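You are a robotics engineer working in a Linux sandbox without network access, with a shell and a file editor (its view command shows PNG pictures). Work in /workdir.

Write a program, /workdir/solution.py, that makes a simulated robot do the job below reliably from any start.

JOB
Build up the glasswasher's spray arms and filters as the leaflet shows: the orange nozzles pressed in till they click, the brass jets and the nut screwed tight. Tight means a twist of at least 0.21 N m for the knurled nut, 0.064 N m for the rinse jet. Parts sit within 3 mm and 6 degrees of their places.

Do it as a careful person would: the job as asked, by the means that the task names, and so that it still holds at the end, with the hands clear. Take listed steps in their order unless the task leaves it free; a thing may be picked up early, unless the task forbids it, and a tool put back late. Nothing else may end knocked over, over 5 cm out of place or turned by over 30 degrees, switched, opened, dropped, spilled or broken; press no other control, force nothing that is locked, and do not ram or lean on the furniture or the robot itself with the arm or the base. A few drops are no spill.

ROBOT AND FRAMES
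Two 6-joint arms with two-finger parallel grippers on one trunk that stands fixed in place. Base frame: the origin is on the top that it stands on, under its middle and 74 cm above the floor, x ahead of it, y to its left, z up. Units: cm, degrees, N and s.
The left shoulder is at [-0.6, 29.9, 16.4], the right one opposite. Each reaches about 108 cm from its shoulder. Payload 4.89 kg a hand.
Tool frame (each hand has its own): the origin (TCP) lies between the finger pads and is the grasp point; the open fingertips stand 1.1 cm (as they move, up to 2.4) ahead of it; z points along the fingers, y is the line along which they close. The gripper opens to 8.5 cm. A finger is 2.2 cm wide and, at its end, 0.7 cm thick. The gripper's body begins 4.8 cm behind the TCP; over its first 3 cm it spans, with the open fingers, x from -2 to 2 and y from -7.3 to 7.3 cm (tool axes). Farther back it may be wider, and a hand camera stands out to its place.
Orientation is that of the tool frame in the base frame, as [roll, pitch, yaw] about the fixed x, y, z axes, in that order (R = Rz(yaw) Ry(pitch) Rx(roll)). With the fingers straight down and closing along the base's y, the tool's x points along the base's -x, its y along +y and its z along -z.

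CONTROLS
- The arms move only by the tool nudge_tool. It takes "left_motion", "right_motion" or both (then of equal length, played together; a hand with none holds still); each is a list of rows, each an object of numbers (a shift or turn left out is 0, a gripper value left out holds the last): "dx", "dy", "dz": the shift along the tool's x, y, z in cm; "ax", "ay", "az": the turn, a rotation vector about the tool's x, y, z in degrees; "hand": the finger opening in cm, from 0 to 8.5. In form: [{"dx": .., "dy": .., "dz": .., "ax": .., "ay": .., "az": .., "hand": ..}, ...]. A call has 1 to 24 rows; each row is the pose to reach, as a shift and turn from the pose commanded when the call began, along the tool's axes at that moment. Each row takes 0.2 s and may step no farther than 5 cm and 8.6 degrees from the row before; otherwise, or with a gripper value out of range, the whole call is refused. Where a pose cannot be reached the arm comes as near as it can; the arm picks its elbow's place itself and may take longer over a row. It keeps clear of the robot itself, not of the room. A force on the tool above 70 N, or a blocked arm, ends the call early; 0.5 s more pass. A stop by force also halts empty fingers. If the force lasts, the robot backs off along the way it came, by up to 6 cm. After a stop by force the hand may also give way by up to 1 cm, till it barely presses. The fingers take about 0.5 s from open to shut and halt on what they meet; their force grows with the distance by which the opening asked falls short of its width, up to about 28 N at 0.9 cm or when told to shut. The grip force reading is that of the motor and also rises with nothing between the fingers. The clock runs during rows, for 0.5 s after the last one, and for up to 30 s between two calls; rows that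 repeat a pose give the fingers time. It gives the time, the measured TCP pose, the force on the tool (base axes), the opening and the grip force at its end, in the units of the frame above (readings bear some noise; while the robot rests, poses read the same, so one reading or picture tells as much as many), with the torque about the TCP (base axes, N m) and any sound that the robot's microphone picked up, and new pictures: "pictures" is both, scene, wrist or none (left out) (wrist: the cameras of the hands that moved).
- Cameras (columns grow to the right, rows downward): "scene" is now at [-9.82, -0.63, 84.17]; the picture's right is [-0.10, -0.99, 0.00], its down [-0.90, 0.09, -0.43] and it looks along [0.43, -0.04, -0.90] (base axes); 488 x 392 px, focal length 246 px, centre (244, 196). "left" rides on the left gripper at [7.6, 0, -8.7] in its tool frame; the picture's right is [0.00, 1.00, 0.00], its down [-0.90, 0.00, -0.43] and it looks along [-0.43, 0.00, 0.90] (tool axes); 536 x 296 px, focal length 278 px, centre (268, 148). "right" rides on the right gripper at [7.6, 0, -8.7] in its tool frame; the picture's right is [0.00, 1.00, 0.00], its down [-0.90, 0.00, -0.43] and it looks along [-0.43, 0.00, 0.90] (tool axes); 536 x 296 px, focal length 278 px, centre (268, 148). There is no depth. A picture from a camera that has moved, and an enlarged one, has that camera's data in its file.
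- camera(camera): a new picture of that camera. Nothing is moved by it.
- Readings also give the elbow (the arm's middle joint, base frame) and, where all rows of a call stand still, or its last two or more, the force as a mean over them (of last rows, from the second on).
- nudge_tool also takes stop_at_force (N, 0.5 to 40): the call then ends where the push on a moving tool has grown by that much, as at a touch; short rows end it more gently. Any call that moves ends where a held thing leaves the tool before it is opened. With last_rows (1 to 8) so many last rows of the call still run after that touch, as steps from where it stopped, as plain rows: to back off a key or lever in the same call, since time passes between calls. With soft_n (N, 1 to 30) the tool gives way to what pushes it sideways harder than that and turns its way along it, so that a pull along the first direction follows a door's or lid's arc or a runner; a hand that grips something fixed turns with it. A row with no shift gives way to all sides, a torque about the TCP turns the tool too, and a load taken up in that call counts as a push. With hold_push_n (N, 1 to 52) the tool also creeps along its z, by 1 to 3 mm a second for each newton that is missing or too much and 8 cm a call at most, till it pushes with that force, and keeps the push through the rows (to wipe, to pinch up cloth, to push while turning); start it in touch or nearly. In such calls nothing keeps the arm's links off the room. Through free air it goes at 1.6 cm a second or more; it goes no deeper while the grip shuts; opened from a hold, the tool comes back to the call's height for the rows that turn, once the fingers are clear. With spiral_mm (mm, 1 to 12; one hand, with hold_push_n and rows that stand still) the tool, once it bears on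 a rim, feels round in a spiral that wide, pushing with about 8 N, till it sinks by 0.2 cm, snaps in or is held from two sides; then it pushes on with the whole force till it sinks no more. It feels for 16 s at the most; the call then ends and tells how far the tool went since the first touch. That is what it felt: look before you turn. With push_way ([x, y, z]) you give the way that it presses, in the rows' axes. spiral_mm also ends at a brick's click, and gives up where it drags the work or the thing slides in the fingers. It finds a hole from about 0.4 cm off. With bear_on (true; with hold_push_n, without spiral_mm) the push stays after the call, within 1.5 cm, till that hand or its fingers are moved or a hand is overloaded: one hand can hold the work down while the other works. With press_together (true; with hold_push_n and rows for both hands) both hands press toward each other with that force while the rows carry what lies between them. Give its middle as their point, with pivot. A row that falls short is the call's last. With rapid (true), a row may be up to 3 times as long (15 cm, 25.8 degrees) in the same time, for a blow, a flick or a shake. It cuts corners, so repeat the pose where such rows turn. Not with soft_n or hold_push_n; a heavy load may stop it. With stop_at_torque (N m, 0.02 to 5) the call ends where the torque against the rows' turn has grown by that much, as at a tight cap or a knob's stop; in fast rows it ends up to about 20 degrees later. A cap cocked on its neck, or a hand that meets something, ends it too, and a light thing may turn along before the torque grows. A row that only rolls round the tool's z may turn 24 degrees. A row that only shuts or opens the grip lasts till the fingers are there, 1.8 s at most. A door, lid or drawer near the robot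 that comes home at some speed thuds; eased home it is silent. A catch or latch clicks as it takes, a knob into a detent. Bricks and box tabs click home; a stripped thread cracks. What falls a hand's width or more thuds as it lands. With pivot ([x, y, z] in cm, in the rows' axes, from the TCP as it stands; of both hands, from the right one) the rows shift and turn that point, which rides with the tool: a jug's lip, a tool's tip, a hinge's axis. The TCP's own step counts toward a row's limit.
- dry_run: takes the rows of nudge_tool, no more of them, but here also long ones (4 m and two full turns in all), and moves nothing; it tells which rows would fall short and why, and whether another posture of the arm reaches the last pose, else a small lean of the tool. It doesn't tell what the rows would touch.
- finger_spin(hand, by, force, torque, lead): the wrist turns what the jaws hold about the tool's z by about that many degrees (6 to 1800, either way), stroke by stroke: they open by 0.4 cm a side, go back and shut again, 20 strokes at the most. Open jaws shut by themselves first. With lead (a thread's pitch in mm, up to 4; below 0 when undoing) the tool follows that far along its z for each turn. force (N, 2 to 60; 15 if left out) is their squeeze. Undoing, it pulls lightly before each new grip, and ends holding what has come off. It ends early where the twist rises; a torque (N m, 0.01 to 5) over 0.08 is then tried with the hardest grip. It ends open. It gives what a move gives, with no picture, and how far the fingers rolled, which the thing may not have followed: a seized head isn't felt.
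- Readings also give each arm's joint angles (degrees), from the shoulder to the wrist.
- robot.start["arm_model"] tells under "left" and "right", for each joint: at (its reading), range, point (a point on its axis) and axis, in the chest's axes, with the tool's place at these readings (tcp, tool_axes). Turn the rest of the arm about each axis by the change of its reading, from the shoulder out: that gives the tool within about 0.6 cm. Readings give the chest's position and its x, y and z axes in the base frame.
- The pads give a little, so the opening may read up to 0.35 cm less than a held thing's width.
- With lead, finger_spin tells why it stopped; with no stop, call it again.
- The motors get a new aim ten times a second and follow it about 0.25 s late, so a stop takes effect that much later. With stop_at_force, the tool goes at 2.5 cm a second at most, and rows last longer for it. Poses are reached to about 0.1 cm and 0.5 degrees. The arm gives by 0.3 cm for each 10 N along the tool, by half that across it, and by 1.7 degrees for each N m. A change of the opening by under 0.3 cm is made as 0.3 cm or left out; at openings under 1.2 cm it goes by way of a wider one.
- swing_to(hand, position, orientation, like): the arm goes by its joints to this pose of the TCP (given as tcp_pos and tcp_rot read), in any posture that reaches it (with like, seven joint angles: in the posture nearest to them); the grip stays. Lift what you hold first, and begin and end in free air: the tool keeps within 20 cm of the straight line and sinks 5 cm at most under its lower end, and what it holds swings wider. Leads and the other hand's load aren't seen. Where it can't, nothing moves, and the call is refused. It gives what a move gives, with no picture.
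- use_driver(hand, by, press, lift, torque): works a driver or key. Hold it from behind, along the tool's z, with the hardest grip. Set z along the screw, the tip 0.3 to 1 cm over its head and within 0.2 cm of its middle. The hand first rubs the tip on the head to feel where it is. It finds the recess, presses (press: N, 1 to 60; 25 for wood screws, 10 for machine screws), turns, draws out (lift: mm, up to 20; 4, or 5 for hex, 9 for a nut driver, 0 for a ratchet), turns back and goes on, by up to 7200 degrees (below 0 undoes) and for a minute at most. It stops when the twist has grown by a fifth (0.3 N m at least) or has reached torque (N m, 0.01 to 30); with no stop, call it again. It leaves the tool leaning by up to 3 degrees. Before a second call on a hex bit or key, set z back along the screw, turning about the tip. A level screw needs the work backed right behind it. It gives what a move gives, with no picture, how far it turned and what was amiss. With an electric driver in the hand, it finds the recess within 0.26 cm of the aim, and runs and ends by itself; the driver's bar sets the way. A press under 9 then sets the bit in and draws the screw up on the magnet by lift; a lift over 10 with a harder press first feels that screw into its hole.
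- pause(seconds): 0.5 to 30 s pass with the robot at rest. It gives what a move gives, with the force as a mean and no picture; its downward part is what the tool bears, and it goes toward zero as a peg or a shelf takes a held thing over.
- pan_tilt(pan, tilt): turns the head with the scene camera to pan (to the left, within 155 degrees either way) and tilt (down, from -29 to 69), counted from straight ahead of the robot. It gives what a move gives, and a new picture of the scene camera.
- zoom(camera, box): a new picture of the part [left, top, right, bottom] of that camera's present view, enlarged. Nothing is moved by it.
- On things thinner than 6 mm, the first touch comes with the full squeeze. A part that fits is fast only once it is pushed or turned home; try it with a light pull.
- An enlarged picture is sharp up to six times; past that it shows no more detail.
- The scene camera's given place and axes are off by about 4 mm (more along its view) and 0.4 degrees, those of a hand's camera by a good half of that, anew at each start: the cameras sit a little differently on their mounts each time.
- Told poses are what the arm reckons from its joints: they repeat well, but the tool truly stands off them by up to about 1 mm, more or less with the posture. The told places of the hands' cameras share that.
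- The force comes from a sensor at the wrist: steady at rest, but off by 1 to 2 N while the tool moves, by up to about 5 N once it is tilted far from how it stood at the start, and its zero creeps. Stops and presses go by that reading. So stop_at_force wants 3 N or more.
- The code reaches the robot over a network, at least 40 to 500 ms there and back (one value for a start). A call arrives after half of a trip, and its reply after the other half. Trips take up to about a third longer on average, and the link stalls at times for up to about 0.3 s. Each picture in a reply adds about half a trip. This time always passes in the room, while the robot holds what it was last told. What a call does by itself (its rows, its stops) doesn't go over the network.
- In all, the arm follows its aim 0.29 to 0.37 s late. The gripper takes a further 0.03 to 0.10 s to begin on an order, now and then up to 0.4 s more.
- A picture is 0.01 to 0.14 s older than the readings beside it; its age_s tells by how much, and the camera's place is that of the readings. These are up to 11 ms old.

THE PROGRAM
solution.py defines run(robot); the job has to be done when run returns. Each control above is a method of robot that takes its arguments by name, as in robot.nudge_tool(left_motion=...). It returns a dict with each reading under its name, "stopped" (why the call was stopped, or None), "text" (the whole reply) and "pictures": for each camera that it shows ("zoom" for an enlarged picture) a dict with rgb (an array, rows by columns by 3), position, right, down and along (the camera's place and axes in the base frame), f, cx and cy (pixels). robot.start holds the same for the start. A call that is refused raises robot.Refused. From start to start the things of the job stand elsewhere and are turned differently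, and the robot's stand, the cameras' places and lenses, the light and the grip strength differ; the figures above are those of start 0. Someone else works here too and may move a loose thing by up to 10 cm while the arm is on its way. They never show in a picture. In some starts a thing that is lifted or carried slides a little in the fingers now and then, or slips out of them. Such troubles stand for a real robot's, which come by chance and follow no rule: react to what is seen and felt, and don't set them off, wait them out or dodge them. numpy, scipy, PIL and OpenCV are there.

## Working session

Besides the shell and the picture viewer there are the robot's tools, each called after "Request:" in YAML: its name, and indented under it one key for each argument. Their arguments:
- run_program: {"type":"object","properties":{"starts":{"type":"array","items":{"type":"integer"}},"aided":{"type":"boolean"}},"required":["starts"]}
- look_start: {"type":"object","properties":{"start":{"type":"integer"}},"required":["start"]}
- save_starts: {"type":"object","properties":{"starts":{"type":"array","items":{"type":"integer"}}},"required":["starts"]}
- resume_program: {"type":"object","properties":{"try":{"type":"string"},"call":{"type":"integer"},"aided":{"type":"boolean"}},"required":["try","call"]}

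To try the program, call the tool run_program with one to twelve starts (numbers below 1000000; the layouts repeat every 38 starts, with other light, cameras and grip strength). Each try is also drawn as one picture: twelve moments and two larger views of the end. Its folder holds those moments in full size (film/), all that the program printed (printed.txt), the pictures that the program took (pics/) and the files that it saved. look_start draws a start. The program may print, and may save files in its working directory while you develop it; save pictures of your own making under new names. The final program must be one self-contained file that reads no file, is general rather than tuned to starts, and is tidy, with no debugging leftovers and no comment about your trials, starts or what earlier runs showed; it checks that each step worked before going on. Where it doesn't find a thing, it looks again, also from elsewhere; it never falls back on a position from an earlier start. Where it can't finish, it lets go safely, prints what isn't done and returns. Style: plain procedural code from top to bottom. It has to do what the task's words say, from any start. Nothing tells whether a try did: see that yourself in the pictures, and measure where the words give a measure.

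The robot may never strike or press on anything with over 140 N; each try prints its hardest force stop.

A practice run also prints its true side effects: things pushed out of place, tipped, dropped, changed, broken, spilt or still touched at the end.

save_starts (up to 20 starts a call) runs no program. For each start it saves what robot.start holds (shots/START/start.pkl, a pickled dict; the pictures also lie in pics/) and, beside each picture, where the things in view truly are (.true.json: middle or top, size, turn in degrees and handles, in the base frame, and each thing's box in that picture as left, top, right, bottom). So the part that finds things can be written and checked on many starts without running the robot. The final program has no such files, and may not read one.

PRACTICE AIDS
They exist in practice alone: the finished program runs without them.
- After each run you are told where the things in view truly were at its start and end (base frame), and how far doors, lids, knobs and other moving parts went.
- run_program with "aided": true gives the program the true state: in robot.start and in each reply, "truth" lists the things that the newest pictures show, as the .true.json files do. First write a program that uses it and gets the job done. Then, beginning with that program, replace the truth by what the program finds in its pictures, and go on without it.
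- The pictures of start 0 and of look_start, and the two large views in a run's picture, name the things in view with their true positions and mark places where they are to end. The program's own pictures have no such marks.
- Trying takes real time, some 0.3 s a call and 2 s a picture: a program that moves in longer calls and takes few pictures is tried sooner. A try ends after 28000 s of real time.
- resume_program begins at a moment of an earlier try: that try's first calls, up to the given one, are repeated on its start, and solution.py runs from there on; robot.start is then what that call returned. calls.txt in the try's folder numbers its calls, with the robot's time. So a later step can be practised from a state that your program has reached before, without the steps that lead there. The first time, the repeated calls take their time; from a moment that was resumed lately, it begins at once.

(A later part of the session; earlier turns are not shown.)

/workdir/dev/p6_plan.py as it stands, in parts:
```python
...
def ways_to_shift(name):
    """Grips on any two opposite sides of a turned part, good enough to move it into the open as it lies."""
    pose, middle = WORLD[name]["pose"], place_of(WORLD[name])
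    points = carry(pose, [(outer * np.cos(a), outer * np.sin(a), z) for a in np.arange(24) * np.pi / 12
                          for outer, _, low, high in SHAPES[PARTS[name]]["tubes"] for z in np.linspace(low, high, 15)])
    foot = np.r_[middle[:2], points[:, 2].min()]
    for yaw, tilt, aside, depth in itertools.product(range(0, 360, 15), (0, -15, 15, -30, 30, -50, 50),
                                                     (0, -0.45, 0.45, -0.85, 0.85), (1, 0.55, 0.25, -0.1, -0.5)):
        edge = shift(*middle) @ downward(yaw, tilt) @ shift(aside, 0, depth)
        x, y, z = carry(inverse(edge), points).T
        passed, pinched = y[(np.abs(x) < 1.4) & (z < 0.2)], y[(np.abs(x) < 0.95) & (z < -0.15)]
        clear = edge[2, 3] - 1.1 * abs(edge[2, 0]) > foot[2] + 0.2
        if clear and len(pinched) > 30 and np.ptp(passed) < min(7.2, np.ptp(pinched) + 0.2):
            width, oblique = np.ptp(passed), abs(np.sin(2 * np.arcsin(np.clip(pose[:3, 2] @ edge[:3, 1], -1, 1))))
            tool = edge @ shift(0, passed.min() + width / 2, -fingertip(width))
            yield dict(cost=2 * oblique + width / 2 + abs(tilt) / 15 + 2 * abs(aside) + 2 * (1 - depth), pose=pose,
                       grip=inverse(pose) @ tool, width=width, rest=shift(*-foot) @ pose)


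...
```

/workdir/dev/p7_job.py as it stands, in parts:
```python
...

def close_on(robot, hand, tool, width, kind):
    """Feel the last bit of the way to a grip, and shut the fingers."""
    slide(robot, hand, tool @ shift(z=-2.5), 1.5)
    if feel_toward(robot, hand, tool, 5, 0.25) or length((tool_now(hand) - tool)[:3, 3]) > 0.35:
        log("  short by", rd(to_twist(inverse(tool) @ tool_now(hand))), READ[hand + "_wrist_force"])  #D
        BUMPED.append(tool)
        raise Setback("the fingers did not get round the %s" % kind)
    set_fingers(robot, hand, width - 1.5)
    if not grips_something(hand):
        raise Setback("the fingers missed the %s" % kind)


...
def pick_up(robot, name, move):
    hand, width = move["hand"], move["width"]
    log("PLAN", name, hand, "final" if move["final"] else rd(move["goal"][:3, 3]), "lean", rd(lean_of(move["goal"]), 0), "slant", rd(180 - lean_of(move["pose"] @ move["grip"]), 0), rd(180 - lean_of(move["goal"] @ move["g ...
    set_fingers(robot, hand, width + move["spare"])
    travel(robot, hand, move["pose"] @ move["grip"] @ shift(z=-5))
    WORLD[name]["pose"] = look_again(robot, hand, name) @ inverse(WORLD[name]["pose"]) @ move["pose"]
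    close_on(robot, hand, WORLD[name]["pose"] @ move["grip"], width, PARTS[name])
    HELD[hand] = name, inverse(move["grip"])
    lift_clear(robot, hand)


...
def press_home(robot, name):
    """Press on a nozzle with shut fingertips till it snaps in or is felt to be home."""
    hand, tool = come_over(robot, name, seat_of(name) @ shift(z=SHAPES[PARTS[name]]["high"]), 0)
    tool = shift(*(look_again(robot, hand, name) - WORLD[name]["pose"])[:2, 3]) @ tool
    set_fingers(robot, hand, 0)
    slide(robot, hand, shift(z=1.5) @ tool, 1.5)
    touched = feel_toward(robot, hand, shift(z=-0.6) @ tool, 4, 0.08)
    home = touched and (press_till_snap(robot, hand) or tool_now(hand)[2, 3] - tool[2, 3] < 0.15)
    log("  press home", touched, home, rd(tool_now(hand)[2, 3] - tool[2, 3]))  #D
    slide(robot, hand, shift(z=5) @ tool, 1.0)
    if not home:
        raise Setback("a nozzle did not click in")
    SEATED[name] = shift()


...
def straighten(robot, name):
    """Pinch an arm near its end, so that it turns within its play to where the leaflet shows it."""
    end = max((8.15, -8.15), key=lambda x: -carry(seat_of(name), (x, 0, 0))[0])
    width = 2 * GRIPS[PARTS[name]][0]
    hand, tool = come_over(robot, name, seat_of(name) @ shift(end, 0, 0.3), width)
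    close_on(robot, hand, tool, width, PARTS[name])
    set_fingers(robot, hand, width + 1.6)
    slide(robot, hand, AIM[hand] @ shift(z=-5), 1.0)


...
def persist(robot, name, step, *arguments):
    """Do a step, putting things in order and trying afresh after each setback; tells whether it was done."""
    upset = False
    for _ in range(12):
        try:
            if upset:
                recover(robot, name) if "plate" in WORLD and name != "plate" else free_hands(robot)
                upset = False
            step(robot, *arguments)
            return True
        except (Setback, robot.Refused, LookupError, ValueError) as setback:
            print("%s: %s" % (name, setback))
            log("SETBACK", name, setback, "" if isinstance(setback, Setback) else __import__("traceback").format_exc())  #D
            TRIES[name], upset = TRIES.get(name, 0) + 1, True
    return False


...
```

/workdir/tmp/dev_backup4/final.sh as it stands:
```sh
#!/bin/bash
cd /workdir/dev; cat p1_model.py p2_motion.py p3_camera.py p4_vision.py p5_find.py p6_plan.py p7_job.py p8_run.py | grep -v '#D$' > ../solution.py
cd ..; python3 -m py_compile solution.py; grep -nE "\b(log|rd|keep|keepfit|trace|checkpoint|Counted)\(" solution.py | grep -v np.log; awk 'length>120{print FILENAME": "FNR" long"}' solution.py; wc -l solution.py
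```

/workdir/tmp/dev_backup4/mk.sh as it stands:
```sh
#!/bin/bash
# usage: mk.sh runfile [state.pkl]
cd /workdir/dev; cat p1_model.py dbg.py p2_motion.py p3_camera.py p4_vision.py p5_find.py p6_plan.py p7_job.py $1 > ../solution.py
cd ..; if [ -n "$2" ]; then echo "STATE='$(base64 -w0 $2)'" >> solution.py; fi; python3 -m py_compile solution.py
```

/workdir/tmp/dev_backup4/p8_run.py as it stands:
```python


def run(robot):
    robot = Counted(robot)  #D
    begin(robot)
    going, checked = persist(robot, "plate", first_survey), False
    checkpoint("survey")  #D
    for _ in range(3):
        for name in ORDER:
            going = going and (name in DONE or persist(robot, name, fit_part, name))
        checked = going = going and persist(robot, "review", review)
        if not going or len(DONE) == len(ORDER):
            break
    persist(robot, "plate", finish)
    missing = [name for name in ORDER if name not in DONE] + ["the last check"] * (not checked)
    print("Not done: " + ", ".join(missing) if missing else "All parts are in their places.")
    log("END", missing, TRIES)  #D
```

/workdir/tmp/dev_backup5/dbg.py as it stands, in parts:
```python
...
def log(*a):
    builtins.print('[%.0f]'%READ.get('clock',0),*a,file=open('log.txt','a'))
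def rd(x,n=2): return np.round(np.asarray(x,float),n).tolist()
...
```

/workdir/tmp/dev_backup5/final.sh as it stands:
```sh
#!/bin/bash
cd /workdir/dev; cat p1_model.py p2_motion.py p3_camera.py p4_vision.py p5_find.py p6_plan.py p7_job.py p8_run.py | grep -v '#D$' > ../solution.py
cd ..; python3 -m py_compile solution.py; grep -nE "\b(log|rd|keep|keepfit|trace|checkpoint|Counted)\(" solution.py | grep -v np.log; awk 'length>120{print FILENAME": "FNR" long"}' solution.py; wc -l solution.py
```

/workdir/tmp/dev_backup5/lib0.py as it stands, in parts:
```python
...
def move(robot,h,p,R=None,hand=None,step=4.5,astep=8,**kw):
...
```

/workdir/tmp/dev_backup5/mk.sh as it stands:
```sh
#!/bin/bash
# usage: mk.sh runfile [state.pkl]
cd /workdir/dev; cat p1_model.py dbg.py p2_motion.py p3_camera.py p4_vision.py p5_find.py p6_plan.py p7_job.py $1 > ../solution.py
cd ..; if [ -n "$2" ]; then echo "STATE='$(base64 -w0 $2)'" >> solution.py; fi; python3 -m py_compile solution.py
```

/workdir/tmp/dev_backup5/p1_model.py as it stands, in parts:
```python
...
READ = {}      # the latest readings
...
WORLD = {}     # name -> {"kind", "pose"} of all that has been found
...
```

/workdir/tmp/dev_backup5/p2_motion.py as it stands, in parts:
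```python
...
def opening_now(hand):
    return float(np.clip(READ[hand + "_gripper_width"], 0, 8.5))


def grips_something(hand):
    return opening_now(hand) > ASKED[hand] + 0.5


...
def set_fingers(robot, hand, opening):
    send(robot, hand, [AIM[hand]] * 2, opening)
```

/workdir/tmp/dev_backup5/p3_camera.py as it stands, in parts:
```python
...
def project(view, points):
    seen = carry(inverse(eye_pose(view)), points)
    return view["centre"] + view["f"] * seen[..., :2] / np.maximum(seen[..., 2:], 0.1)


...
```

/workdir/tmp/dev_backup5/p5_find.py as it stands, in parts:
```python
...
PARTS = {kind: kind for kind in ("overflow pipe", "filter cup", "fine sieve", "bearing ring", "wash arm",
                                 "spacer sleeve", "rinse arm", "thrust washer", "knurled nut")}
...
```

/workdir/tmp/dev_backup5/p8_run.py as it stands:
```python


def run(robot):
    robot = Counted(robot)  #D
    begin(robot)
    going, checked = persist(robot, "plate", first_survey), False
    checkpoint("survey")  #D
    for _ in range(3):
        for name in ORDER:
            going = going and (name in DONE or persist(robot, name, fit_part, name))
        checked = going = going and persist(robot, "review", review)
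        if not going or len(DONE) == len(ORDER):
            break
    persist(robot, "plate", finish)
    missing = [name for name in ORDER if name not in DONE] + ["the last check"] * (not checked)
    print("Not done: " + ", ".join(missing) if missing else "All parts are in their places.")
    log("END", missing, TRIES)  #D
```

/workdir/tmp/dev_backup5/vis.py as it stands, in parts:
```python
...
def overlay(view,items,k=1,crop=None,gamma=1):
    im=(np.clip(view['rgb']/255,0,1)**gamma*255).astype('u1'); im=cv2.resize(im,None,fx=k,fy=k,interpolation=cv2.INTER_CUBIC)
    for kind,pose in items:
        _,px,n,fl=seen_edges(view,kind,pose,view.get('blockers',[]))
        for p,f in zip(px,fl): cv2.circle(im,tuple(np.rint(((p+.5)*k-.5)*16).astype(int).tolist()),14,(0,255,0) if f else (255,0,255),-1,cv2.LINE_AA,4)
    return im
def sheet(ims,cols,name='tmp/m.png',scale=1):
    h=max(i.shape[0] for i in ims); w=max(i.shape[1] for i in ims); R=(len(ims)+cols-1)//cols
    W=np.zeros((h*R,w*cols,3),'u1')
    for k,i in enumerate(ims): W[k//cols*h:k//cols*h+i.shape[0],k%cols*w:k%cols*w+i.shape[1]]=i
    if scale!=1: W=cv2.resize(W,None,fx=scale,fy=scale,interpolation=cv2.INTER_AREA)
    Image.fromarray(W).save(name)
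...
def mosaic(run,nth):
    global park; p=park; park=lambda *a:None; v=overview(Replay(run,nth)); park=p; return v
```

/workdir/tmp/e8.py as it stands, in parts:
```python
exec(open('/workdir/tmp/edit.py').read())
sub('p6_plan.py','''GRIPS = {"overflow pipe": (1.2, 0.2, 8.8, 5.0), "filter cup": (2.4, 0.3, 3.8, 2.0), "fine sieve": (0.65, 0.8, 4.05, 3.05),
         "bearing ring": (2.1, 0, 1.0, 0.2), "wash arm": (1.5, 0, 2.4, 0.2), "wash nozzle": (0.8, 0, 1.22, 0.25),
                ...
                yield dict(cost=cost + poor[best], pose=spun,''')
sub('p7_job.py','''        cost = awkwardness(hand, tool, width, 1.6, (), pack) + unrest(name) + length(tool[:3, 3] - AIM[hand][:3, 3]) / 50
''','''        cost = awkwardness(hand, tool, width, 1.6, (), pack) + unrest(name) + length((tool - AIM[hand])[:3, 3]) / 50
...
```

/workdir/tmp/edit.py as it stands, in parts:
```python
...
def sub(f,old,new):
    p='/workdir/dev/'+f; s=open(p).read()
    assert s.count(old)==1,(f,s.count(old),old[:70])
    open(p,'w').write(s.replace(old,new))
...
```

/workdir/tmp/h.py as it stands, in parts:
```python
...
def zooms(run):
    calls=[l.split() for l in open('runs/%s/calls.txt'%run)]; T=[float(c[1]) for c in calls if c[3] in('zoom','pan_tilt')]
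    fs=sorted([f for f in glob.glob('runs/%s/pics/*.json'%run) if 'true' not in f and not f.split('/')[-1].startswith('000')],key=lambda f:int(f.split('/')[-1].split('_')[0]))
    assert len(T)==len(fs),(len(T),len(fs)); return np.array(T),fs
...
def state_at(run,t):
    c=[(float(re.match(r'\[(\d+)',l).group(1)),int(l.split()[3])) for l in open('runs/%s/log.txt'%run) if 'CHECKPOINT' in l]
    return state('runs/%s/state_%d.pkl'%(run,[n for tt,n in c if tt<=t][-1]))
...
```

```bash
cd /workdir; for s in 39 41 55; do echo "== $s"; grep -n -B4 -A6 "fingers missed" runs/041_start$s/log.txt | cut -c1-220; done
```

```text
== 39
47-[378] == CHECKPOINT 180 wash arm
48-[390] located wash nozzle 1 [25.44, -15.71, 1.99] 90.0 0.92
49-[390] PLAN wash nozzle 1 left [29.84, -24.19, 1.99] lean 90.0 slant 0.0 0.0 spare 1.2 cost 4.63
50-[399] again [-0.0, -0.04, -0.04, -0.1, 0.0, 0.0] 0.91
51:[405] SETBACK wash nozzle 1 the fingers missed the wash nozzle 
52-[413] survey plate [-0.02, 0.06, -0.0, -0.0, 0.0, 0.13] 0.87
53-[413] survey {'spacer sleeve': [37.1, -26.1, 2.3, 0.91], 'rinse arm': [30.7, 27.8, 2.2, 0.95], 'thrust washer': [29.5, -31.6, 2.1, 0.94], 'knurled nut': [9.7, -6.1, 1.0, 0.95], 'wash nozzle 1': [10.4, -15.8, 0.8, 0.98
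54-[435] located wash nozzle 1 [10.4, -15.75, 0.8] 90.0 0.98
55-[435] PLAN wash nozzle 1 left [33.0, -19.5, 2.09] lean 0.0 slant 40.0 50.0 spare 1.2 cost 4.98
56-[441] again [-0.01, 0.02, -0.07, 0.06, 0.06, 0.0] 0.88
57-[459] hold [-0.06, -0.07, 0.08, 0.29, 0.36, -0.0] 0.94
== 41
50-[509] located wash nozzle 1 [14.94, 11.01, 0.8] 90.0 0.9
51-[509] PLAN wash nozzle 1 right [25.59, 21.23, 1.99] lean 90.0 slant 0.0 0.0 spare 0.6 cost 7.83
52-[522] again [-0.01, -0.02, 0.03, 0.41, 0.04, 0.0] 0.93
53-[530]    send right 2 0.94321160377757 {} | stopped in row 2 (right hand): the held thing left the tool; the commanded pose is now the ['stopped in row 2 (right hand): the held thing left the tool; the commanded pose 
54:[530] SETBACK wash nozzle 1 the fingers missed the wash nozzle 
55-[539] survey plate [-0.07, 0.01, -0.0, -0.0, -0.0, 0.11] 0.82
56-[539] survey {'spacer sleeve': [49.5, -24.4, 1.1, 0.89], 'rinse arm': [31.4, 31.8, 2.2, 0.91], 'thrust washer': [36.8, -29.8, 2.2, 0.92], 'knurled nut': [19.3, -32.8, 2.1, 0.96], 'wash nozzle 1': [14.9, 7.4, 0.8, 0.89
57-[582] located wash nozzle 1 [14.87, 7.36, 0.8] 90.0 0.93
58-[582] PLAN wash nozzle 1 right [21.12, 19.72, 1.99] lean 90.0 slant 0.0 0.0 spare 1.2 cost 4.47
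59-[602] again [-0.0, 0.03, -0.0, 0.52, 0.0, 0.0] 0.92
60-[629] set down -0.08
== 55
79-[664] set down -0.03
80-[685] located wash nozzle 2 [33.09, -14.86, 2.34] 0.0 0.87
81-[685] PLAN wash nozzle 2 right final lean 0.0 slant 0.0 0.0 spare 1.2 cost 1.16
82-[689] again [0.0, 0.03, 0.0, -0.0, 0.01, 0.0] 0.9
83:[695] SETBACK wash nozzle 2 the fingers missed the wash nozzle 
84-[703] survey plate [-0.06, -0.05, 0.0, -0.0, 0.0, 0.05] 0.82
85-[703] survey {'spacer sleeve': [25.7, -31.2, 2.0, 0.87], 'rinse arm': [30.3, 34.0, 2.2, 0.9], 'thrust washer': [45.2, -23.7, 1.4, 0.95], 'knurled nut': [10.9, -21.2, 1.0, 0.91], 'wash nozzle 2': [14.8, -5.9, 0.8, 0.9]
86-[731] located wash nozzle 2 [14.92, -5.75, 0.8] 90.0 0.97
87-[731] PLAN wash nozzle 2 left [31.28, -22.62, 1.99] lean 90.0 slant 0.0 0.0 spare 1.2 cost 5.67
88-[750] again [-0.0, 0.08, -0.11, -0.17, -0.0, 0.0] 0.98
89-[772] set down -0.02
```

```bash
cd /workdir; n=$(grep -n "slipped" runs/041_start39/log.txt | head -1 | cut -d: -f1); tail -n +$((n-6)) runs/041_start39/log.txt | grep -vE "refit|hold|in place|line up|  at|survey plate" | sed -E "s/'(spacer|rinse|thrust|knurled)[a-z 0-9]*': \[[^]]*\],? ?//g" | cut -c1-200 | head -120
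```

```text
[1014]   worked 0.97:1 0.75:2 0.67:2 0.51:4 0.47:4 0.32:5 0.23:7 -0.02:4 snap
[1019] == CHECKPOINT 459 wash nozzle 4
[1031] located wash nozzle 5 [33.49, -13.87, 1.99] 90.0 0.81
[1031] PLAN wash nozzle 5 left [31.31, -19.34, 1.99] lean 90.0 slant 0.0 0.0 spare 1.2 cost 7.49
[1044] again hidden
[1054] SETBACK wash nozzle 5 the wash nozzle slipped from the fingers 
[1062] survey {'wash nozzle 5': [12.0, 12.7, 0.8, 0.94], 'wash nozzle 6': None, }
[1087] located wash nozzle 5 [12.03, 12.63, 0.8] 90.0 0.93
[1087] PLAN wash nozzle 5 right [18.0, 19.5, 2.09] lean 0.0 slant 40.0 50.0 spare 1.2 cost 5.23
[1092] again [-0.0, -0.0, 0.1, 0.16, -0.0, -0.0] 0.97
[1120] set down -0.02
[1138] located wash nozzle 5 [18.0, 19.45, 2.34] 0.0 0.94
[1138] PLAN wash nozzle 5 right final lean 0.0 slant 0.0 0.0 spare 1.2 cost 1.48
[1142] again [-0.01, -0.03, 0.0, 0.01, 0.0, 0.0] 0.95
[1191]    send right 10 None {} |  ['heard: snap']
[1191]   worked 0.88:-0 0.76:-0 0.60:-0 0.51:0 0.34:2 0.26:3 0.17:2 0.00:5 -0.07:5 -0.37:2 snap
[1196] == CHECKPOINT 542 wash nozzle 5
[1196] hunch
[1209] located wash nozzle 6 [12.15, 12.21, 0.14] 2.15 0.11
[1234] located wash nozzle 6 [45.15, -4.62, 2.34] 107.64 0.33
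[1256] located wash nozzle 6 [30.64, -0.33, 5.7] 95.38 0.15
[1266] located wash nozzle 6 [19.22, -6.87, 3.29] 92.94 0.41
[1314] located wash nozzle 6 [44.96, -16.38, 0.47] 63.06 0.44
[1325] located wash nozzle 6 [39.01, -16.56, 2.51] 89.19 0.28
[1344] located wash nozzle 6 [29.62, -18.22, 5.4] 171.36 0.15
[1360] located wash nozzle 6 [26.64, -11.95, 3.97] 96.33 0.18
[1393] located wash nozzle 6 [14.86, -1.42, 0.8] 90.0 0.57
[1413] located wash nozzle 6 [14.97, -1.6, 0.84] 98.92 0.44
[1413] SETBACK wash nozzle 6 the wash nozzle is not where it was 
[1423] survey {'wash nozzle 6': None, }
[1423] hunch
[1448] located wash nozzle 6 [36.64, -13.47, 5.94] 102.54 0.28
[1477] located wash nozzle 6 [45.14, -3.64, 2.39] 107.79 0.29
[1501] located wash nozzle 6 [32.92, -1.3, 6.03] 92.06 0.35
[1510] located wash nozzle 6 [17.58, -6.05, 0.5] 103.95 0.36
[1556] located wash nozzle 6 [46.79, -17.05, 2.19] 88.53 0.4
[1567] located wash nozzle 6 [37.51, -16.78, 2.77] 80.19 0.27
[1587] located wash nozzle 6 [25.27, -18.8, 1.8] 174.38 0.37
[1603] located wash nozzle 6 [27.41, -14.07, 5.56] 89.17 0.25
[1642] located wash nozzle 6 [17.17, -1.07, 0.46] 89.1 0.42
[1650] located wash nozzle 6 [5.82, -1.42, 0.8] 90.0 0.21
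[1704] located wash nozzle 6 [17.41, -21.23, 0.72] 90.49 0.0
[1719] located wash nozzle 6 [17.23, -13.73, -0.05] 81.06 0.38
[1774] located wash nozzle 6 [43.21, -34.16, 0.55] 92.26 0.49
[1799] located wash nozzle 6 [30.12, -33.04, 0.6] 78.43 0.3
[1809] located wash nozzle 6 [18.11, -30.55, 2.75] 94.2 0.0
[1844] located wash nozzle 6 [54.75, 25.94, 1.23] 6.05 0.09
[1853] located wash nozzle 6 [57.46, 31.44, 1.15] 0.0 0.08
[1906] located wash nozzle 6 [56.54, -34.23, 0.11] 2.12 0.11
[1920] located wash nozzle 6 [57.68, -24.83, 0.8] 90.0 0.1
[1953] located wash nozzle 6 [17.12, -32.91, -0.61] 97.76 0.0
[1969] located wash nozzle 6 [5.6, -30.63, 0.8] 90.0 0.14
[1991] located wash nozzle 6 [2.01, 9.58, 1.31] 97.26 0.14
[2001] located wash nozzle 6 [1.42, 16.25, 1.08] 5.1 0.12
[2043] located wash nozzle 6 [43.4, 45.35, 0.8] 90.0 0.27
[2083] located wash nozzle 6 [2.51, 26.74, 0.05] 4.38 0.13
[2111] located wash nozzle 6 [-2.47, 39.46, 1.38] 85.93 0.25
[2157] located wash nozzle 6 [27.94, -48.53, 0.96] 6.84 0.16
[2175] located wash nozzle 6 [18.52, -44.86, 0.8] 90.0 0.14
[2284] located wash nozzle 6 [-1.44, 36.65, 0.29] 85.42 0.17
[2291] SETBACK wash nozzle 6 the wash nozzle is nowhere to be seen 
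[2299] survey {'wash nozzle 6': None, }
[2299] hunch
[2325] located wash nozzle 6 [35.22, -11.82, 5.34] 96.37 0.28
[2358] located wash nozzle 6 [45.47, -5.26, 0.33] 81.17 0.2
[2370] located wash nozzle 6 [43.32, 6.64, 3.02] 91.9 0.22
[2393] located wash nozzle 6 [32.18, -0.58, 5.39] 90.0 0.19
[2404] located wash nozzle 6 [17.62, -6.55, 0.56] 101.81 0.46
[2451] located wash nozzle 6 [45.44, -19.44, 0.55] 76.09 0.29
[2468] located wash nozzle 6 [38.72, -17.82, 1.42] 90.81 0.27
[2493] located wash nozzle 6 [25.7, -23.53, 1.86] 9.54 0.15
[2505] located wash nozzle 6 [28.42, -11.79, 5.39] 90.0 0.25
[2542] located wash nozzle 6 [16.05, -1.8, 0.65] 73.01 0.33
[2555] located wash nozzle 6 [5.28, -2.29, 0.8] 90.0 0.19
[2606] located wash nozzle 6 [17.56, -18.63, 1.99] 90.0 0.0
[2662] located wash nozzle 6 [42.92, -34.1, 2.33] 100.5 0.17
[2684] located wash nozzle 6 [43.21, -25.29, 0.56] 91.03 0.0
[2712] located wash nozzle 6 [29.13, -31.67, 2.38] 83.4 0.35
[2729] located wash nozzle 6 [20.65, -36.09, 2.95] 92.23 0.0
[2767] located wash nozzle 6 [52.3, 25.09, 0.8] 90.0 0.09
[2777] located wash nozzle 6 [58.06, 32.19, 1.97] 24.7 0.07
[2836] located wash nozzle 6 [54.18, -34.97, 0.8] 90.0 0.15
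[2869] located wash nozzle 6 [13.12, -35.83, 0.97] 82.41 0.25
[2895] located wash nozzle 6 [-2.01, 10.88, 1.15] 0.0 0.13
[2907] located wash nozzle 6 [2.28, 14.8, 1.69] 3.56 0.12
[2948] located wash nozzle 6 [43.26, 46.2, 0.65] 83.92 0.25
[2989] located wash nozzle 6 [7.81, 25.54, 1.15] 0.0 0.11
[3002] located wash nozzle 6 [-1.23, 35.1, 0.8] 90.0 0.25
[3048] located wash nozzle 6 [28.22, -48.84, 0.8] 6.69 0.15
[3057] located wash nozzle 6 [17.82, -44.12, 1.22] 94.74 0.16
[3146] located wash nozzle 6 [-4.92, 36.24, 0.8] 90.0 0.11
[3153] SETBACK wash nozzle 6 the wash nozzle is nowhere to be seen 
[3160] survey {'wash nozzle 6': None, }
[3202] located wash nozzle 6 [45.09, -5.45, 2.47] 108.14 0.21
[3213] located wash nozzle 6 [43.5, 6.16, 2.87] 99.84 0.31
[3238] located wash nozzle 6 [33.03, -1.39, 5.39] 90.0 0.0
[3254] located wash nozzle 6 [25.05, -3.78, 3.55] 99.35 0.0
[3301] located wash nozzle 6 [43.43, -18.06, -0.68] 14.07 0.0
[3313] located wash nozzle 6 [39.46, -16.57, 2.38] 95.83 0.14
[3337] located wash nozzle 6 [25.25, -18.56, 1.53] 5.33 0.45
[3353] located wash nozzle 6 [26.0, -11.97, 3.39] 98.23 0.18
[3387] located wash nozzle 6 [17.83, -5.77, 0.23] 103.74 0.0
[3442] located wash nozzle 6 [12.77, -22.59, 1.11] 18.79 0.5
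[3454] located wash nozzle 6 [17.49, -11.88, 1.62] 99.74 0.37
[3505] located wash nozzle 6 [45.62, -35.37, 1.29] 89.99 0.13
[3516] located wash nozzle 6 [46.12, -26.4, 0.8] 90.0 0.13
[3543] located wash nozzle 6 [29.26, -34.22, 1.79] 96.45 0.32
[3566] located wash nozzle 6 [15.27, -29.75, 2.5] 90.05 0.26
[3605] located wash nozzle 6 [51.24, 26.91, 0.8] 90.0 0.11
[3624] located wash nozzle 6 [58.25, 31.15, 1.15] 0.0 0.09
[3682] located wash nozzle 6 [52.81, -39.1, 0.8] 90.0 0.0
[3691] located wash nozzle 6 [59.76, -28.2, 1.74] 91.69 0.12
[3717] located wash nozzle 6 [13.98, -36.13, 0.8] 90.0 0.22
[3752] located wash nozzle 6 [-3.57, 10.47, 1.22] 88.55 0.15
[3762] located wash nozzle 6 [2.26, 16.06, 0.74] 6.5 0.12
[3804] located wash nozzle 6 [43.37, 45.15, 0.8] 90.0 0.27
[3844] located wash nozzle 6 [7.67, 24.67, 0.73] 3.05 0.09
[3859] located wash nozzle 6 [-0.28, 35.49, 1.63] 89.65 0.29
[3905] located wash nozzle 6 [27.67, -47.99, 1.15] 0.0 0.14
[3927] located wash nozzle 6 [22.35, -46.57, 1.15] 0.0 0.15
```

```bash
cd /workdir; grep -nE "SETBACK|PLAN" runs/041_start39/log.txt | sed -n '6,60p' | cut -c1-170; grep -n -B3 "PLAN wash nozzle 6" runs/041_start39/log.txt | cut -c1-250; sed -n '53p' runs/041_start39/log.txt;  sed -n '56p' runs/041_start41/log.txt; sed -n 85p runs/041_start55/log.txt
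```

```text
49:[390] PLAN wash nozzle 1 left [29.84, -24.19, 1.99] lean 90.0 slant 0.0 0.0 spare 1.2 cost 4.63
51:[405] SETBACK wash nozzle 1 the fingers missed the wash nozzle 
55:[435] PLAN wash nozzle 1 left [33.0, -19.5, 2.09] lean 0.0 slant 40.0 50.0 spare 1.2 cost 4.98
60:[479] PLAN wash nozzle 1 right final lean 0.0 slant 0.0 0.0 spare 1.2 cost 1.46
72:[550] PLAN wash nozzle 2 right [33.0, 21.0, 2.09] lean 0.0 slant 50.0 40.0 spare 0.6 cost 7.67
77:[592] PLAN wash nozzle 2 right final lean 0.0 slant 0.0 0.0 spare 1.2 cost 1.16
89:[660] PLAN wash nozzle 3 left [31.29, -19.37, 1.99] lean 90.0 slant 0.0 0.0 spare 1.2 cost 3.1
94:[712] PLAN wash nozzle 3 right [31.5, -19.5, 2.09] lean 0.0 slant 40.0 50.0 spare 1.2 cost 3.99
99:[766] PLAN wash nozzle 3 left final lean 0.0 slant 0.0 0.0 spare 1.2 cost 1.11
111:[835] PLAN wash nozzle 4 left [31.29, -19.37, 1.99] lean 90.0 slant 0.0 0.0 spare 1.2 cost 4.14
115:[909] PLAN wash nozzle 4 right [31.5, -19.5, 2.09] lean 0.0 slant 40.0 50.0 spare 1.2 cost 3.99
120:[965] PLAN wash nozzle 4 left final lean 0.0 slant 0.0 0.0 spare 1.2 cost 1.15
132:[1031] PLAN wash nozzle 5 left [31.31, -19.34, 1.99] lean 90.0 slant 0.0 0.0 spare 1.2 cost 7.49
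134:[1054] SETBACK wash nozzle 5 the wash nozzle slipped from the fingers 
138:[1087] PLAN wash nozzle 5 right [18.0, 19.5, 2.09] lean 0.0 slant 40.0 50.0 spare 1.2 cost 5.23
143:[1138] PLAN wash nozzle 5 right final lean 0.0 slant 0.0 0.0 spare 1.2 cost 1.48
165:[1413] SETBACK wash nozzle 6 the wash nozzle is not where it was 
198:[2291] SETBACK wash nozzle 6 the wash nozzle is nowhere to be seen 
230:[3153] SETBACK wash nozzle 6 the wash nozzle is nowhere to be seen 
261:[4040] SETBACK wash nozzle 6 the wash nozzle is nowhere to be seen 
297:[4995] SETBACK wash nozzle 6 the wash nozzle is nowhere to be seen 
309:[5198] SETBACK wash nozzle 6 the wash nozzle is not where it was 
344:[6089] SETBACK wash nozzle 6 the wash nozzle is nowhere to be seen 
380:[7028] SETBACK wash nozzle 6 the wash nozzle is nowhere to be seen 
416:[7962] SETBACK wash nozzle 6 the wash nozzle is nowhere to be seen 
447:[8893] SETBACK wash nozzle 6 the wash nozzle is nowhere to be seen 
466:[9283] PLAN thrust washer left [30.0, -31.5, 1.19] lean 0.0 slant 0.0 0.0 spare 1.2 cost 1.15
471:[9334] SETBACK wash nozzle 6 the wash nozzle is not where it was 
475:[9367] PLAN wash nozzle 6 right [30.0, -42.0, 0.9] lean 0.0 slant 50.0 40.0 spare 1.2 cost 5.48
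480:[9431] PLAN wash nozzle 6 left final lean 0.0 slant 0.0 0.0 spare 1.2 cost 1.92
492:[9503] PLAN spacer sleeve left final lean 0.0 slant 0.0 0.0 spare 1.2 cost 0.82
501:[9560] PLAN rinse arm right final lean 0.0 slant 0.0 0.0 spare 1.2 cost 1.48
511:[9613] PLAN thrust washer left final lean 0.0 slant 0.0 0.0 spare 1.2 cost 1.14
520:[9667] PLAN knurled nut right final lean 0.0 slant 0.0 0.0 spare 1.2 cost 0.65
539:[9896] PLAN rinse jet 1 left final lean 0.0 slant 0.0 0.0 spare 1.2 cost 1.07
557:[10032] PLAN rinse jet 2 left final lean 0.0 slant 0.0 0.0 spare 1.2 cost 1.27
575:[10171] PLAN rinse jet 3 left [25.5, -33.0, 1.69] lean 0.0 slant 40.0 40.0 spare 1.2 cost 5.45
578:[10184] SETBACK rinse jet 3 the fingers did not get round the rinse jet 
582:[10236] PLAN rinse jet 3 right [30.14, 22.07, 2.06] lean 90.0 slant 0.0 0.0 spare 1.2 cost 7.63
586:[10311] PLAN rinse jet 3 right [34.5, 22.5, 1.69] lean 0.0 slant 40.0 50.0 spare 1.2 cost 5.31
591:[10356] PLAN rinse jet 3 right final lean 0.0 slant 0.0 0.0 spare 1.2 cost 1.31
609:[10501] PLAN rinse jet 4 left [30.0, -33.0, 1.69] lean 0.0 slant 30.0 30.0 spare 1.2 cost 5.75
614:[10546] PLAN rinse jet 4 left final lean 0.0 slant 0.0 0.0 spare 1.2 cost 1.02
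472-[9344] survey plate [0.04, -0.03, -0.0, 0.0, 0.0, -0.21] 0.87
473-[9344] survey {'spacer sleeve': [37.1, -26.1, 2.3, 0.91], 'rinse arm': [30.7, 27.8, 2.2, 0.96], 'thrust washer': [29.8, -31.2, 2.1, 0.95], 'knurled nut': [9.7, -6.1, 1.0, 0.96], 'wash nozzle 6': [25.5, -33.2, 2.0, 0.91], 'rinse jet 1': [12.9, -22
474-[9367] located wash nozzle 6 [25.31, -33.18, 1.99] 90.0 0.94
475:[9367] PLAN wash nozzle 6 right [30.0, -42.0, 0.9] lean 0.0 slant 50.0 40.0 spare 1.2 cost 5.48
--
477-[9400] hold [-0.1, -0.02, -0.06, 0.02, -0.14, 0.0] 0.83
478-[9407] set down 0.0
479-[9431] located wash nozzle 6 [29.99, -42.0, 1.15] 0.0 0.94
480:[9431] PLAN wash nozzle 6 left final lean 0.0 slant 0.0 0.0 spare 1.2 cost 1.92
[413] survey {'spacer sleeve': [37.1, -26.1, 2.3, 0.91], 'rinse arm': [30.7, 27.8, 2.2, 0.95], 'thrust washer': [29.5, -31.6, 2.1, 0.94], 'knurled nut': [9.7, -6.1, 1.0, 0.95], 'wash nozzle 1': [10.4, -15.8, 0.8, 0.98], 'wash nozzle 2': [13.8, 21.1, 0.8, 0.94], 'wash nozzle 3': [17.5, -14.6, 2.0, 0.92], 'wash nozzle 4': [11.0, 3.4, 0.8, 0.9], 'wash nozzle 5': [33.4, -14.0, 2.3, 0.84], 'wash nozzle 6': [12.0, 12.7, 0.8, 0.94], 'rinse jet 1': [12.9, -22.8, 1.0, 0.97], 'rinse jet 2': [15.6, -32.6, 1.0, 0.95], 'rinse jet 3': [24.4, -19.7, 2.1, 0.93], 'rinse jet 4': [14.6, -1.4, 0.9, 0.8]}
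[539] survey {'spacer sleeve': [49.5, -24.4, 1.1, 0.89], 'rinse arm': [31.4, 31.8, 2.2, 0.91], 'thrust washer': [36.8, -29.8, 2.2, 0.92], 'knurled nut': [19.3, -32.8, 2.1, 0.96], 'wash nozzle 1': [14.9, 7.4, 0.8, 0.89], 'wash nozzle 2': [10.8, 0.7, 0.7, 0.92], 'wash nozzle 3': [10.8, 15.3, 0.8, 0.92], 'wash nozzle 4': [14.4, -25.5, 0.8, 0.83], 'wash nozzle 5': [15.0, 11.6, 0.8, 0.96], 'wash nozzle 6': [20.1, 5.6, 2.0, 0.88], 'rinse jet 1': [11.4, -9.1, 1.0, 0.96], 'rinse jet 2': [12.1, -17.6, 1.0, 0.94], 'rinse jet 3': [17.5, -4.3, 2.1, 0.83], 'rinse jet 4': [22.6, -23.4, 2.1, 0.93]}
[703] survey {'spacer sleeve': [25.7, -31.2, 2.0, 0.87], 'rinse arm': [30.3, 34.0, 2.2, 0.9], 'thrust washer': [45.2, -23.7, 1.4, 0.95], 'knurled nut': [10.9, -21.2, 1.0, 0.91], 'wash nozzle 2': [14.8, -5.9, 0.8, 0.9], 'wash nozzle 3': [24.9, -16.4, 2.0, 0.9], 'wash nozzle 4': [21.1, 22.7, 2.0, 0.89], 'wash nozzle 5': [12.7, -1.1, 0.8, 0.88], 'wash nozzle 6': [10.0, -15.5, 0.8, 0.84], 'rinse jet 1': [12.0, 3.5, 1.0, 0.96], 'rinse jet 2': [21.8, -24.4, 2.1, 0.94], 'rinse jet 3': [17.6, 9.9, 2.1, 0.87], 'rinse jet 4': [15.0, -9.5, 0.9, 0.84]}
```

```bash
cd /workdir; sed -n '448,471p' runs/041_start39/log.txt | cut -c1-200; cat > tmp/g3.py <<'EOF'
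__name__='x'; exec(open('tmp/h.py').read())
run='041_start39'; ims=[]
for n,t in ((1,413),(2,1062),(3,1423)):
    state_at(run,t); v=mosaic(run,n)
    p=project(v,np.array([28,-22,2])).astype(int); im=overlay(v,[],gamma=.7); ims.append(im[max(0,p[1]-230):p[1]+250,max(0,p[0]-260):p[0]+260])
sheet(ims,3)
EOF
python3 tmp/g3.py
```

```text
[8899] survey plate [0.04, -0.03, -0.0, 0.0, 0.0, -0.14] 0.87
[8899] survey {'spacer sleeve': [37.1, -26.1, 2.3, 0.91], 'rinse arm': [30.7, 27.8, 2.2, 0.96], 'thrust washer': [29.5, -31.6, 2.1, 0.94], 'knurled nut': [9.7, -6.1, 1.0, 0.95], 'wash nozzle 6': None,
[8899] hunch
[8922] located wash nozzle 6 [35.11, -12.91, 5.64] 77.75 0.21
[8953] located wash nozzle 6 [43.54, -7.83, 0.09] 97.16 0.0
[8968] located wash nozzle 6 [43.07, 7.4, 1.36] 77.15 0.52
[8987] located wash nozzle 6 [33.25, -0.22, 4.95] 95.44 0.0
[8998] located wash nozzle 6 [15.34, -4.84, 0.8] 90.0 0.25
[9049] located wash nozzle 6 [45.2, -16.93, 1.82] 78.55 0.24
[9066] located wash nozzle 6 [35.94, -20.53, 2.34] 0.0 0.13
[9092] located wash nozzle 6 [28.02, -12.07, 3.48] 109.28 0.41
[9120] located wash nozzle 6 [19.32, -6.62, 1.34] 170.48 0.49
[9174] located wash nozzle 6 [15.12, -23.15, 0.64] 96.49 0.38
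[9225] located wash nozzle 6 [41.95, -35.17, 1.06] 83.59 0.22
[9236] located wash nozzle 6 [43.47, -27.24, 0.44] 87.54 0.0
[9253] located wash nozzle 6 [30.56, -33.86, 0.4] 96.3 0.7
[9272] located wash nozzle 6 [30.41, -33.92, 0.17] 85.83 0.73
[9283] located thrust washer [29.71, -31.8, 1.69] 0.0 0.93
[9283] PLAN thrust washer left [30.0, -31.5, 1.19] lean 0.0 slant 0.0 0.0 spare 1.2 cost 1.15
[9290] again [-0.0, 0.02, 0.0, -0.01, 0.01, 0.0] 0.95
[9300] hold [-0.02, -0.06, 0.01, 0.03, -0.19, 0.0] 0.93
[9307] set down -0.01
[9334] located wash nozzle 6 [30.41, -33.75, 0.3] 95.34 0.53
[9334] SETBACK wash nozzle 6 the wash nozzle is not where it was 
```

View /workdir/tmp/m.png

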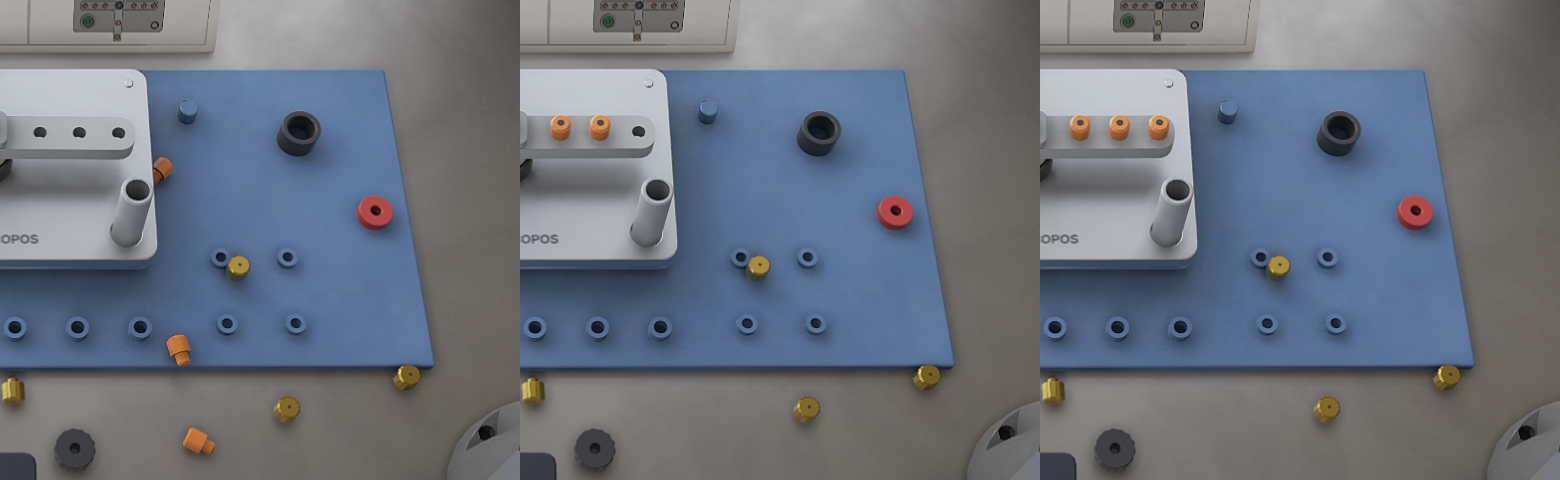

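```bash
cd /workdir; cat > tmp/g4.py <<'EOF'
__name__='x'; exec(open('tmp/h.py').read())
T,fs=zooms('041_start39'); ims=[]
for t in (1044,1360,1650,1990,2660,9250):
    i=np.flatnonzero(T<=t+.6)[-1]; ims.append(np.array(Image.open(fs[i][:-5]+'.png').convert('RGB')))
sheet(ims,3)
EOF
python3 tmp/g4.py; grep -n -B5 -A2 "did not get round" runs/041_start39/log.txt | cut -c1-200;  for s in 41 44 57; do grep -n -B4 "slipped" runs/041_start$s/log.txt | cut -c1-200; done
```

```text
573-[10163] == CHECKPOINT 3878 rinse jet 2
574-[10171] located rinse jet 3 [15.51, -32.48, 0.95] 0.0 0.84
575-[10171] PLAN rinse jet 3 left [25.5, -33.0, 1.69] lean 0.0 slant 40.0 40.0 spare 1.2 cost 5.45
576-[10180] again [0.01, -0.04, 0.0, -0.0, -0.0, -0.0] 0.94
577-[10184]   short by [0.04, -0.03, -1.18, -0.1, 0.0, -0.0] [-0.9, -0.5, 1.6]
578:[10184] SETBACK rinse jet 3 the fingers did not get round the rinse jet 
579-[10194] survey plate [-0.02, 0.02, -0.0, 0.0, 0.0, 0.04] 0.95
580-[10194] survey {'rinse jet 3': [14.6, -1.4, 0.9, 0.82], 'rinse jet 4': [15.5, -32.5, 1.0, 0.95]}
280-[2628] located rinse jet 4 [22.63, -23.38, 2.14] 0.0 0.86
281-[2628] PLAN rinse jet 4 left final lean 0.0 slant 0.0 0.0 spare 1.2 cost 1.22
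282-[2639] again [0.01, 0.03, 0.0, -0.01, 0.04, -0.0] 0.91
283-[2651]    send left 21 None {} | stopped in row 7 (left hand): the held thing left the tool; the commanded pose is now the  ['stopped in row 7 (left hand): the held thing left the tool; the comman
284:[2651] SETBACK rinse jet 4 the rinse jet slipped from the fingers 
--
287-[2683] located rinse jet 4 [28.85, -19.24, 2.14] 0.0 0.81
288-[2683] PLAN rinse jet 4 left final lean 0.0 slant 0.0 0.0 spare 1.2 cost 1.26
289-[2692] again [0.03, -0.0, 0.0, -0.02, 0.03, 0.0] 0.92
290-[2703]    send left 17 None {} | stopped in row 3 (left hand): the held thing left the tool; the commanded pose is now the  ['stopped in row 3 (left hand): the held thing left the tool; the comman
291:[2703] SETBACK rinse jet 4 the rinse jet slipped from the fingers 
93-[772] located wash nozzle 3 [33.03, -15.09, 2.34] 0.0 0.9
94-[772] PLAN wash nozzle 3 left final lean 0.0 slant 0.0 0.0 spare 1.2 cost 1.13
95-[779] again [0.03, -0.02, 0.01, 0.04, 0.07, 0.0] 0.9
96-[789]    send left 13 None {} | stopped in row 6 (left hand): the held thing left the tool; the commanded pose is now the  ['stopped in row 6 (left hand): the held thing left the tool; the commande
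97:[789] SETBACK wash nozzle 3 the wash nozzle slipped from the fingers 
190-[1564] located knurled nut [22.82, -34.64, 2.14] 0.0 0.93
191-[1564] PLAN knurled nut left final lean 0.0 slant 0.0 0.0 spare 1.2 cost 1.62
192-[1569] again [0.02, -0.02, 0.0, 0.01, -0.04, -0.01] 0.89
193-[1582]    send left 22 None {} | stopped in row 15 (left hand): the held thing left the tool; the commanded pose is now the ['heard: thud', 'stopped in row 15 (left hand): the held thing left the 
194:[1582] SETBACK knurled nut the knurled nut slipped from the fingers 
```

View /workdir/tmp/m.png

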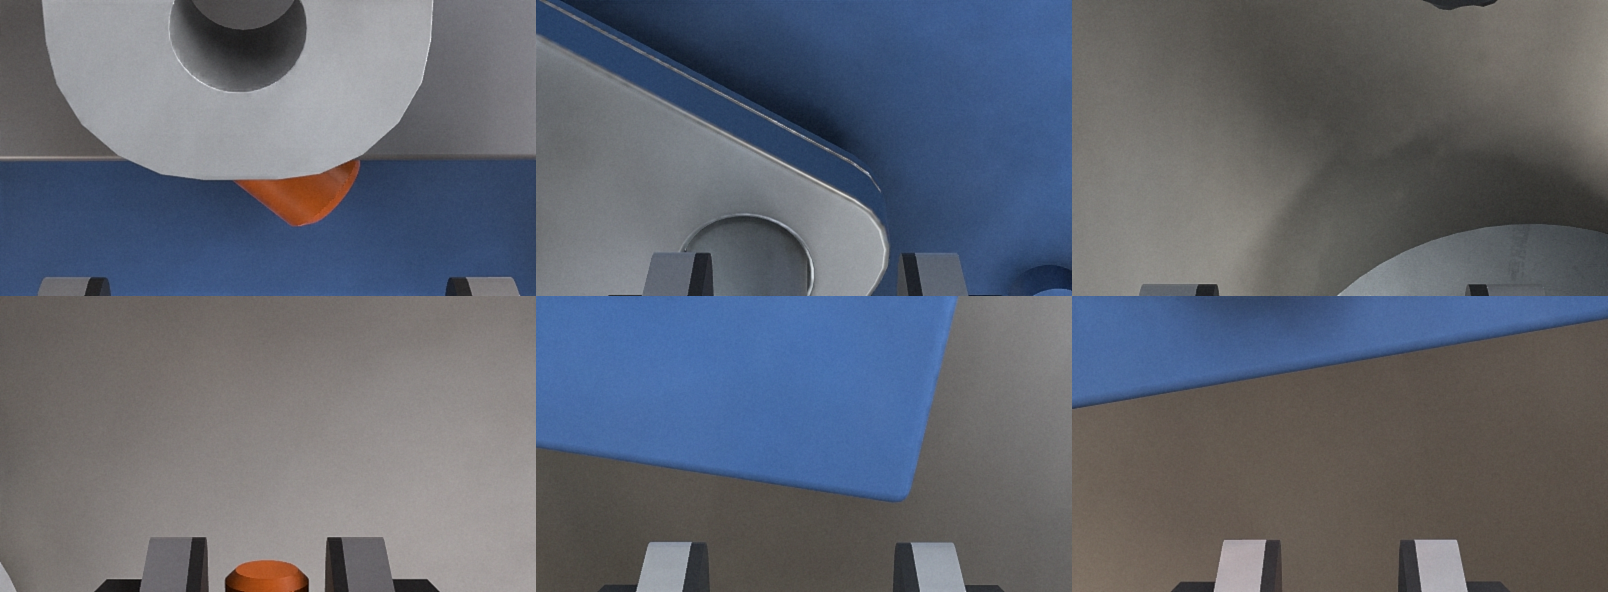

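```bash
cd /workdir; cat > tmp/e9.py <<'EOF'
exec(open('/workdir/tmp/edit.py').read())
sub('p7_job.py','def close_on(robot, hand, tool, width, kind):','def close_on(robot, hand, tool, kind):')
sub('p7_job.py','set_fingers(robot, hand, width - 1.5)\n','set_fingers(robot, hand, 0)\n    log("  shut", opening_now(hand))  #D\n')
sub('p7_job.py','close_on(robot, hand, WORLD[name]["pose"] @ move["grip"], width, PARTS[name])','close_on(robot, hand, WORLD[name]["pose"] @ move["grip"], PARTS[name])')
sub('p7_job.py','close_on(robot, hand, tool, width, PARTS[name])','close_on(robot, hand, tool, PARTS[name])')
sub('p7_job.py','''    hand, width = move["hand"], move["width"]
''','''    hand = move["hand"]
''')
sub('p7_job.py','set_fingers(robot, hand, width + move["spare"])','set_fingers(robot, hand, move["width"] + move["spare"])')
sub('p7_job.py','"cost", rd(move["cost"]))  #D','"cost", rd(move["cost"]), "width", rd(move["width"]))  #D')
sub('p2_motion.py','ASKED[hand] + 0.5','ASKED[hand] + 0.35')
sub('p6_plan.py','cost=2 * oblique + width / 2 + abs(tilt)','cost=2 * oblique + 4 * width + abs(tilt)')
sub('p7_job.py','''    for _ in range(12):
        try:
            if upset:''','''    for _ in range(12):
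        if READ["clock"] > 5500 and name != "plate": return False  #D
        try:
            if upset:''')
EOF
python3 tmp/e9.py; python3 tmp/v.py | cut -c1-330; grep -n "grips_something\|set_fingers" dev/p[2-8]*.py
```

```text
tmp/case_040_start47.pkl wash nozzle 6 ways 2238 0.3s | left slant 0 w 1.6 cost 12.2 -> [31.6, -19.6, 2.2] lean 37 (4s) middle in tool [-0.85, -0.03, 0.5] | right slant 7 w 1.6 cost 3.5 -> [33.3, 11.7, 9.2] lean 0 (1s)
tmp/case_040_start48.pkl fine sieve ways 798 0.2s | left slant 0 w 1.3 cost 7.5 -> [31.0, -33.2, 3.3] lean 111 (1s) middle in tool [-0.85, 0.01, -1.0] | right slant 61 w 1.3 cost 5.2 -> [30.0, -31.5, 1.2] lean 0 (1s) | left slant 20 w 1.3 cost 3.8 -> [28.1, 10.6, 3.4] lean 0 (3s)
tmp/case_040_start50.pkl rinse jet 2 ways 1728 0.2s FAIL 10s[(('rinse arm', 'hand', (0.0, 0.0, -12.0, 4.4)), 634), (('leaflet', 'hand', (7.9, 0.0, -10.3, 3.0)), 321), (('rinse arm', 'hand', (0.0, -1.8, -9.2, 2.7)), 242), (('rinse arm', 'hand', (0.0, 1.8, -9.2, 2.7)), 224), (('leaflet', 'hand', (0.0, 5.3, -5.6, 2.2)), 214), (('ri
tmp/case_040_start53.pkl wash nozzle 6 ways 931 0.2s | left slant 15 w 2.4 cost 17.2 -> [30.2, 21.1, 2.0] lean 90 (6s) middle in tool [0.85, 0.01, 0.1] | right slant 40 w 1.6 cost 4.4 -> [22.5, 21.0, 2.1] lean 0 (1s) | right slant 0 w 1.6 cost 1.1 -> [33.3, 11.6, 9.2] lean 0 (1s)
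dev/p2_motion.py:19:def grips_something(hand):
dev/p2_motion.py:42:    if hand in HELD and not grips_something(hand):
dev/p2_motion.py:167:def set_fingers(robot, hand, opening):
dev/p7_job.py:210:    set_fingers(robot, hand, 0)
dev/p7_job.py:212:    if not grips_something(hand):
dev/p7_job.py:230:    set_fingers(robot, hand, move["width"] + move["spare"])
dev/p7_job.py:241:    set_fingers(robot, hand, opening_now(hand) + 0.7)
dev/p7_job.py:406:    set_fingers(robot, hand, width + 1.6)
dev/p7_job.py:415:    set_fingers(robot, hand, 0)
dev/p7_job.py:429:    set_fingers(robot, hand, 0)
dev/p7_job.py:436:    set_fingers(robot, hand, width)
dev/p7_job.py:471:    set_fingers(robot, hand, width + 1.6)
dev/p7_job.py:520:        if hand in HELD and not grips_something(hand):
dev/p7_job.py:535:            if grips_something(hand):
dev/p7_job.py:536:                set_fingers(robot, hand, opening_now(hand) + 0.7)
```

```bash
cd /workdir; dev/final.sh; cp solution.py tmp/final_v2.py; dev/mk.sh p8_run.py
```

```text
2029 solution.py
```

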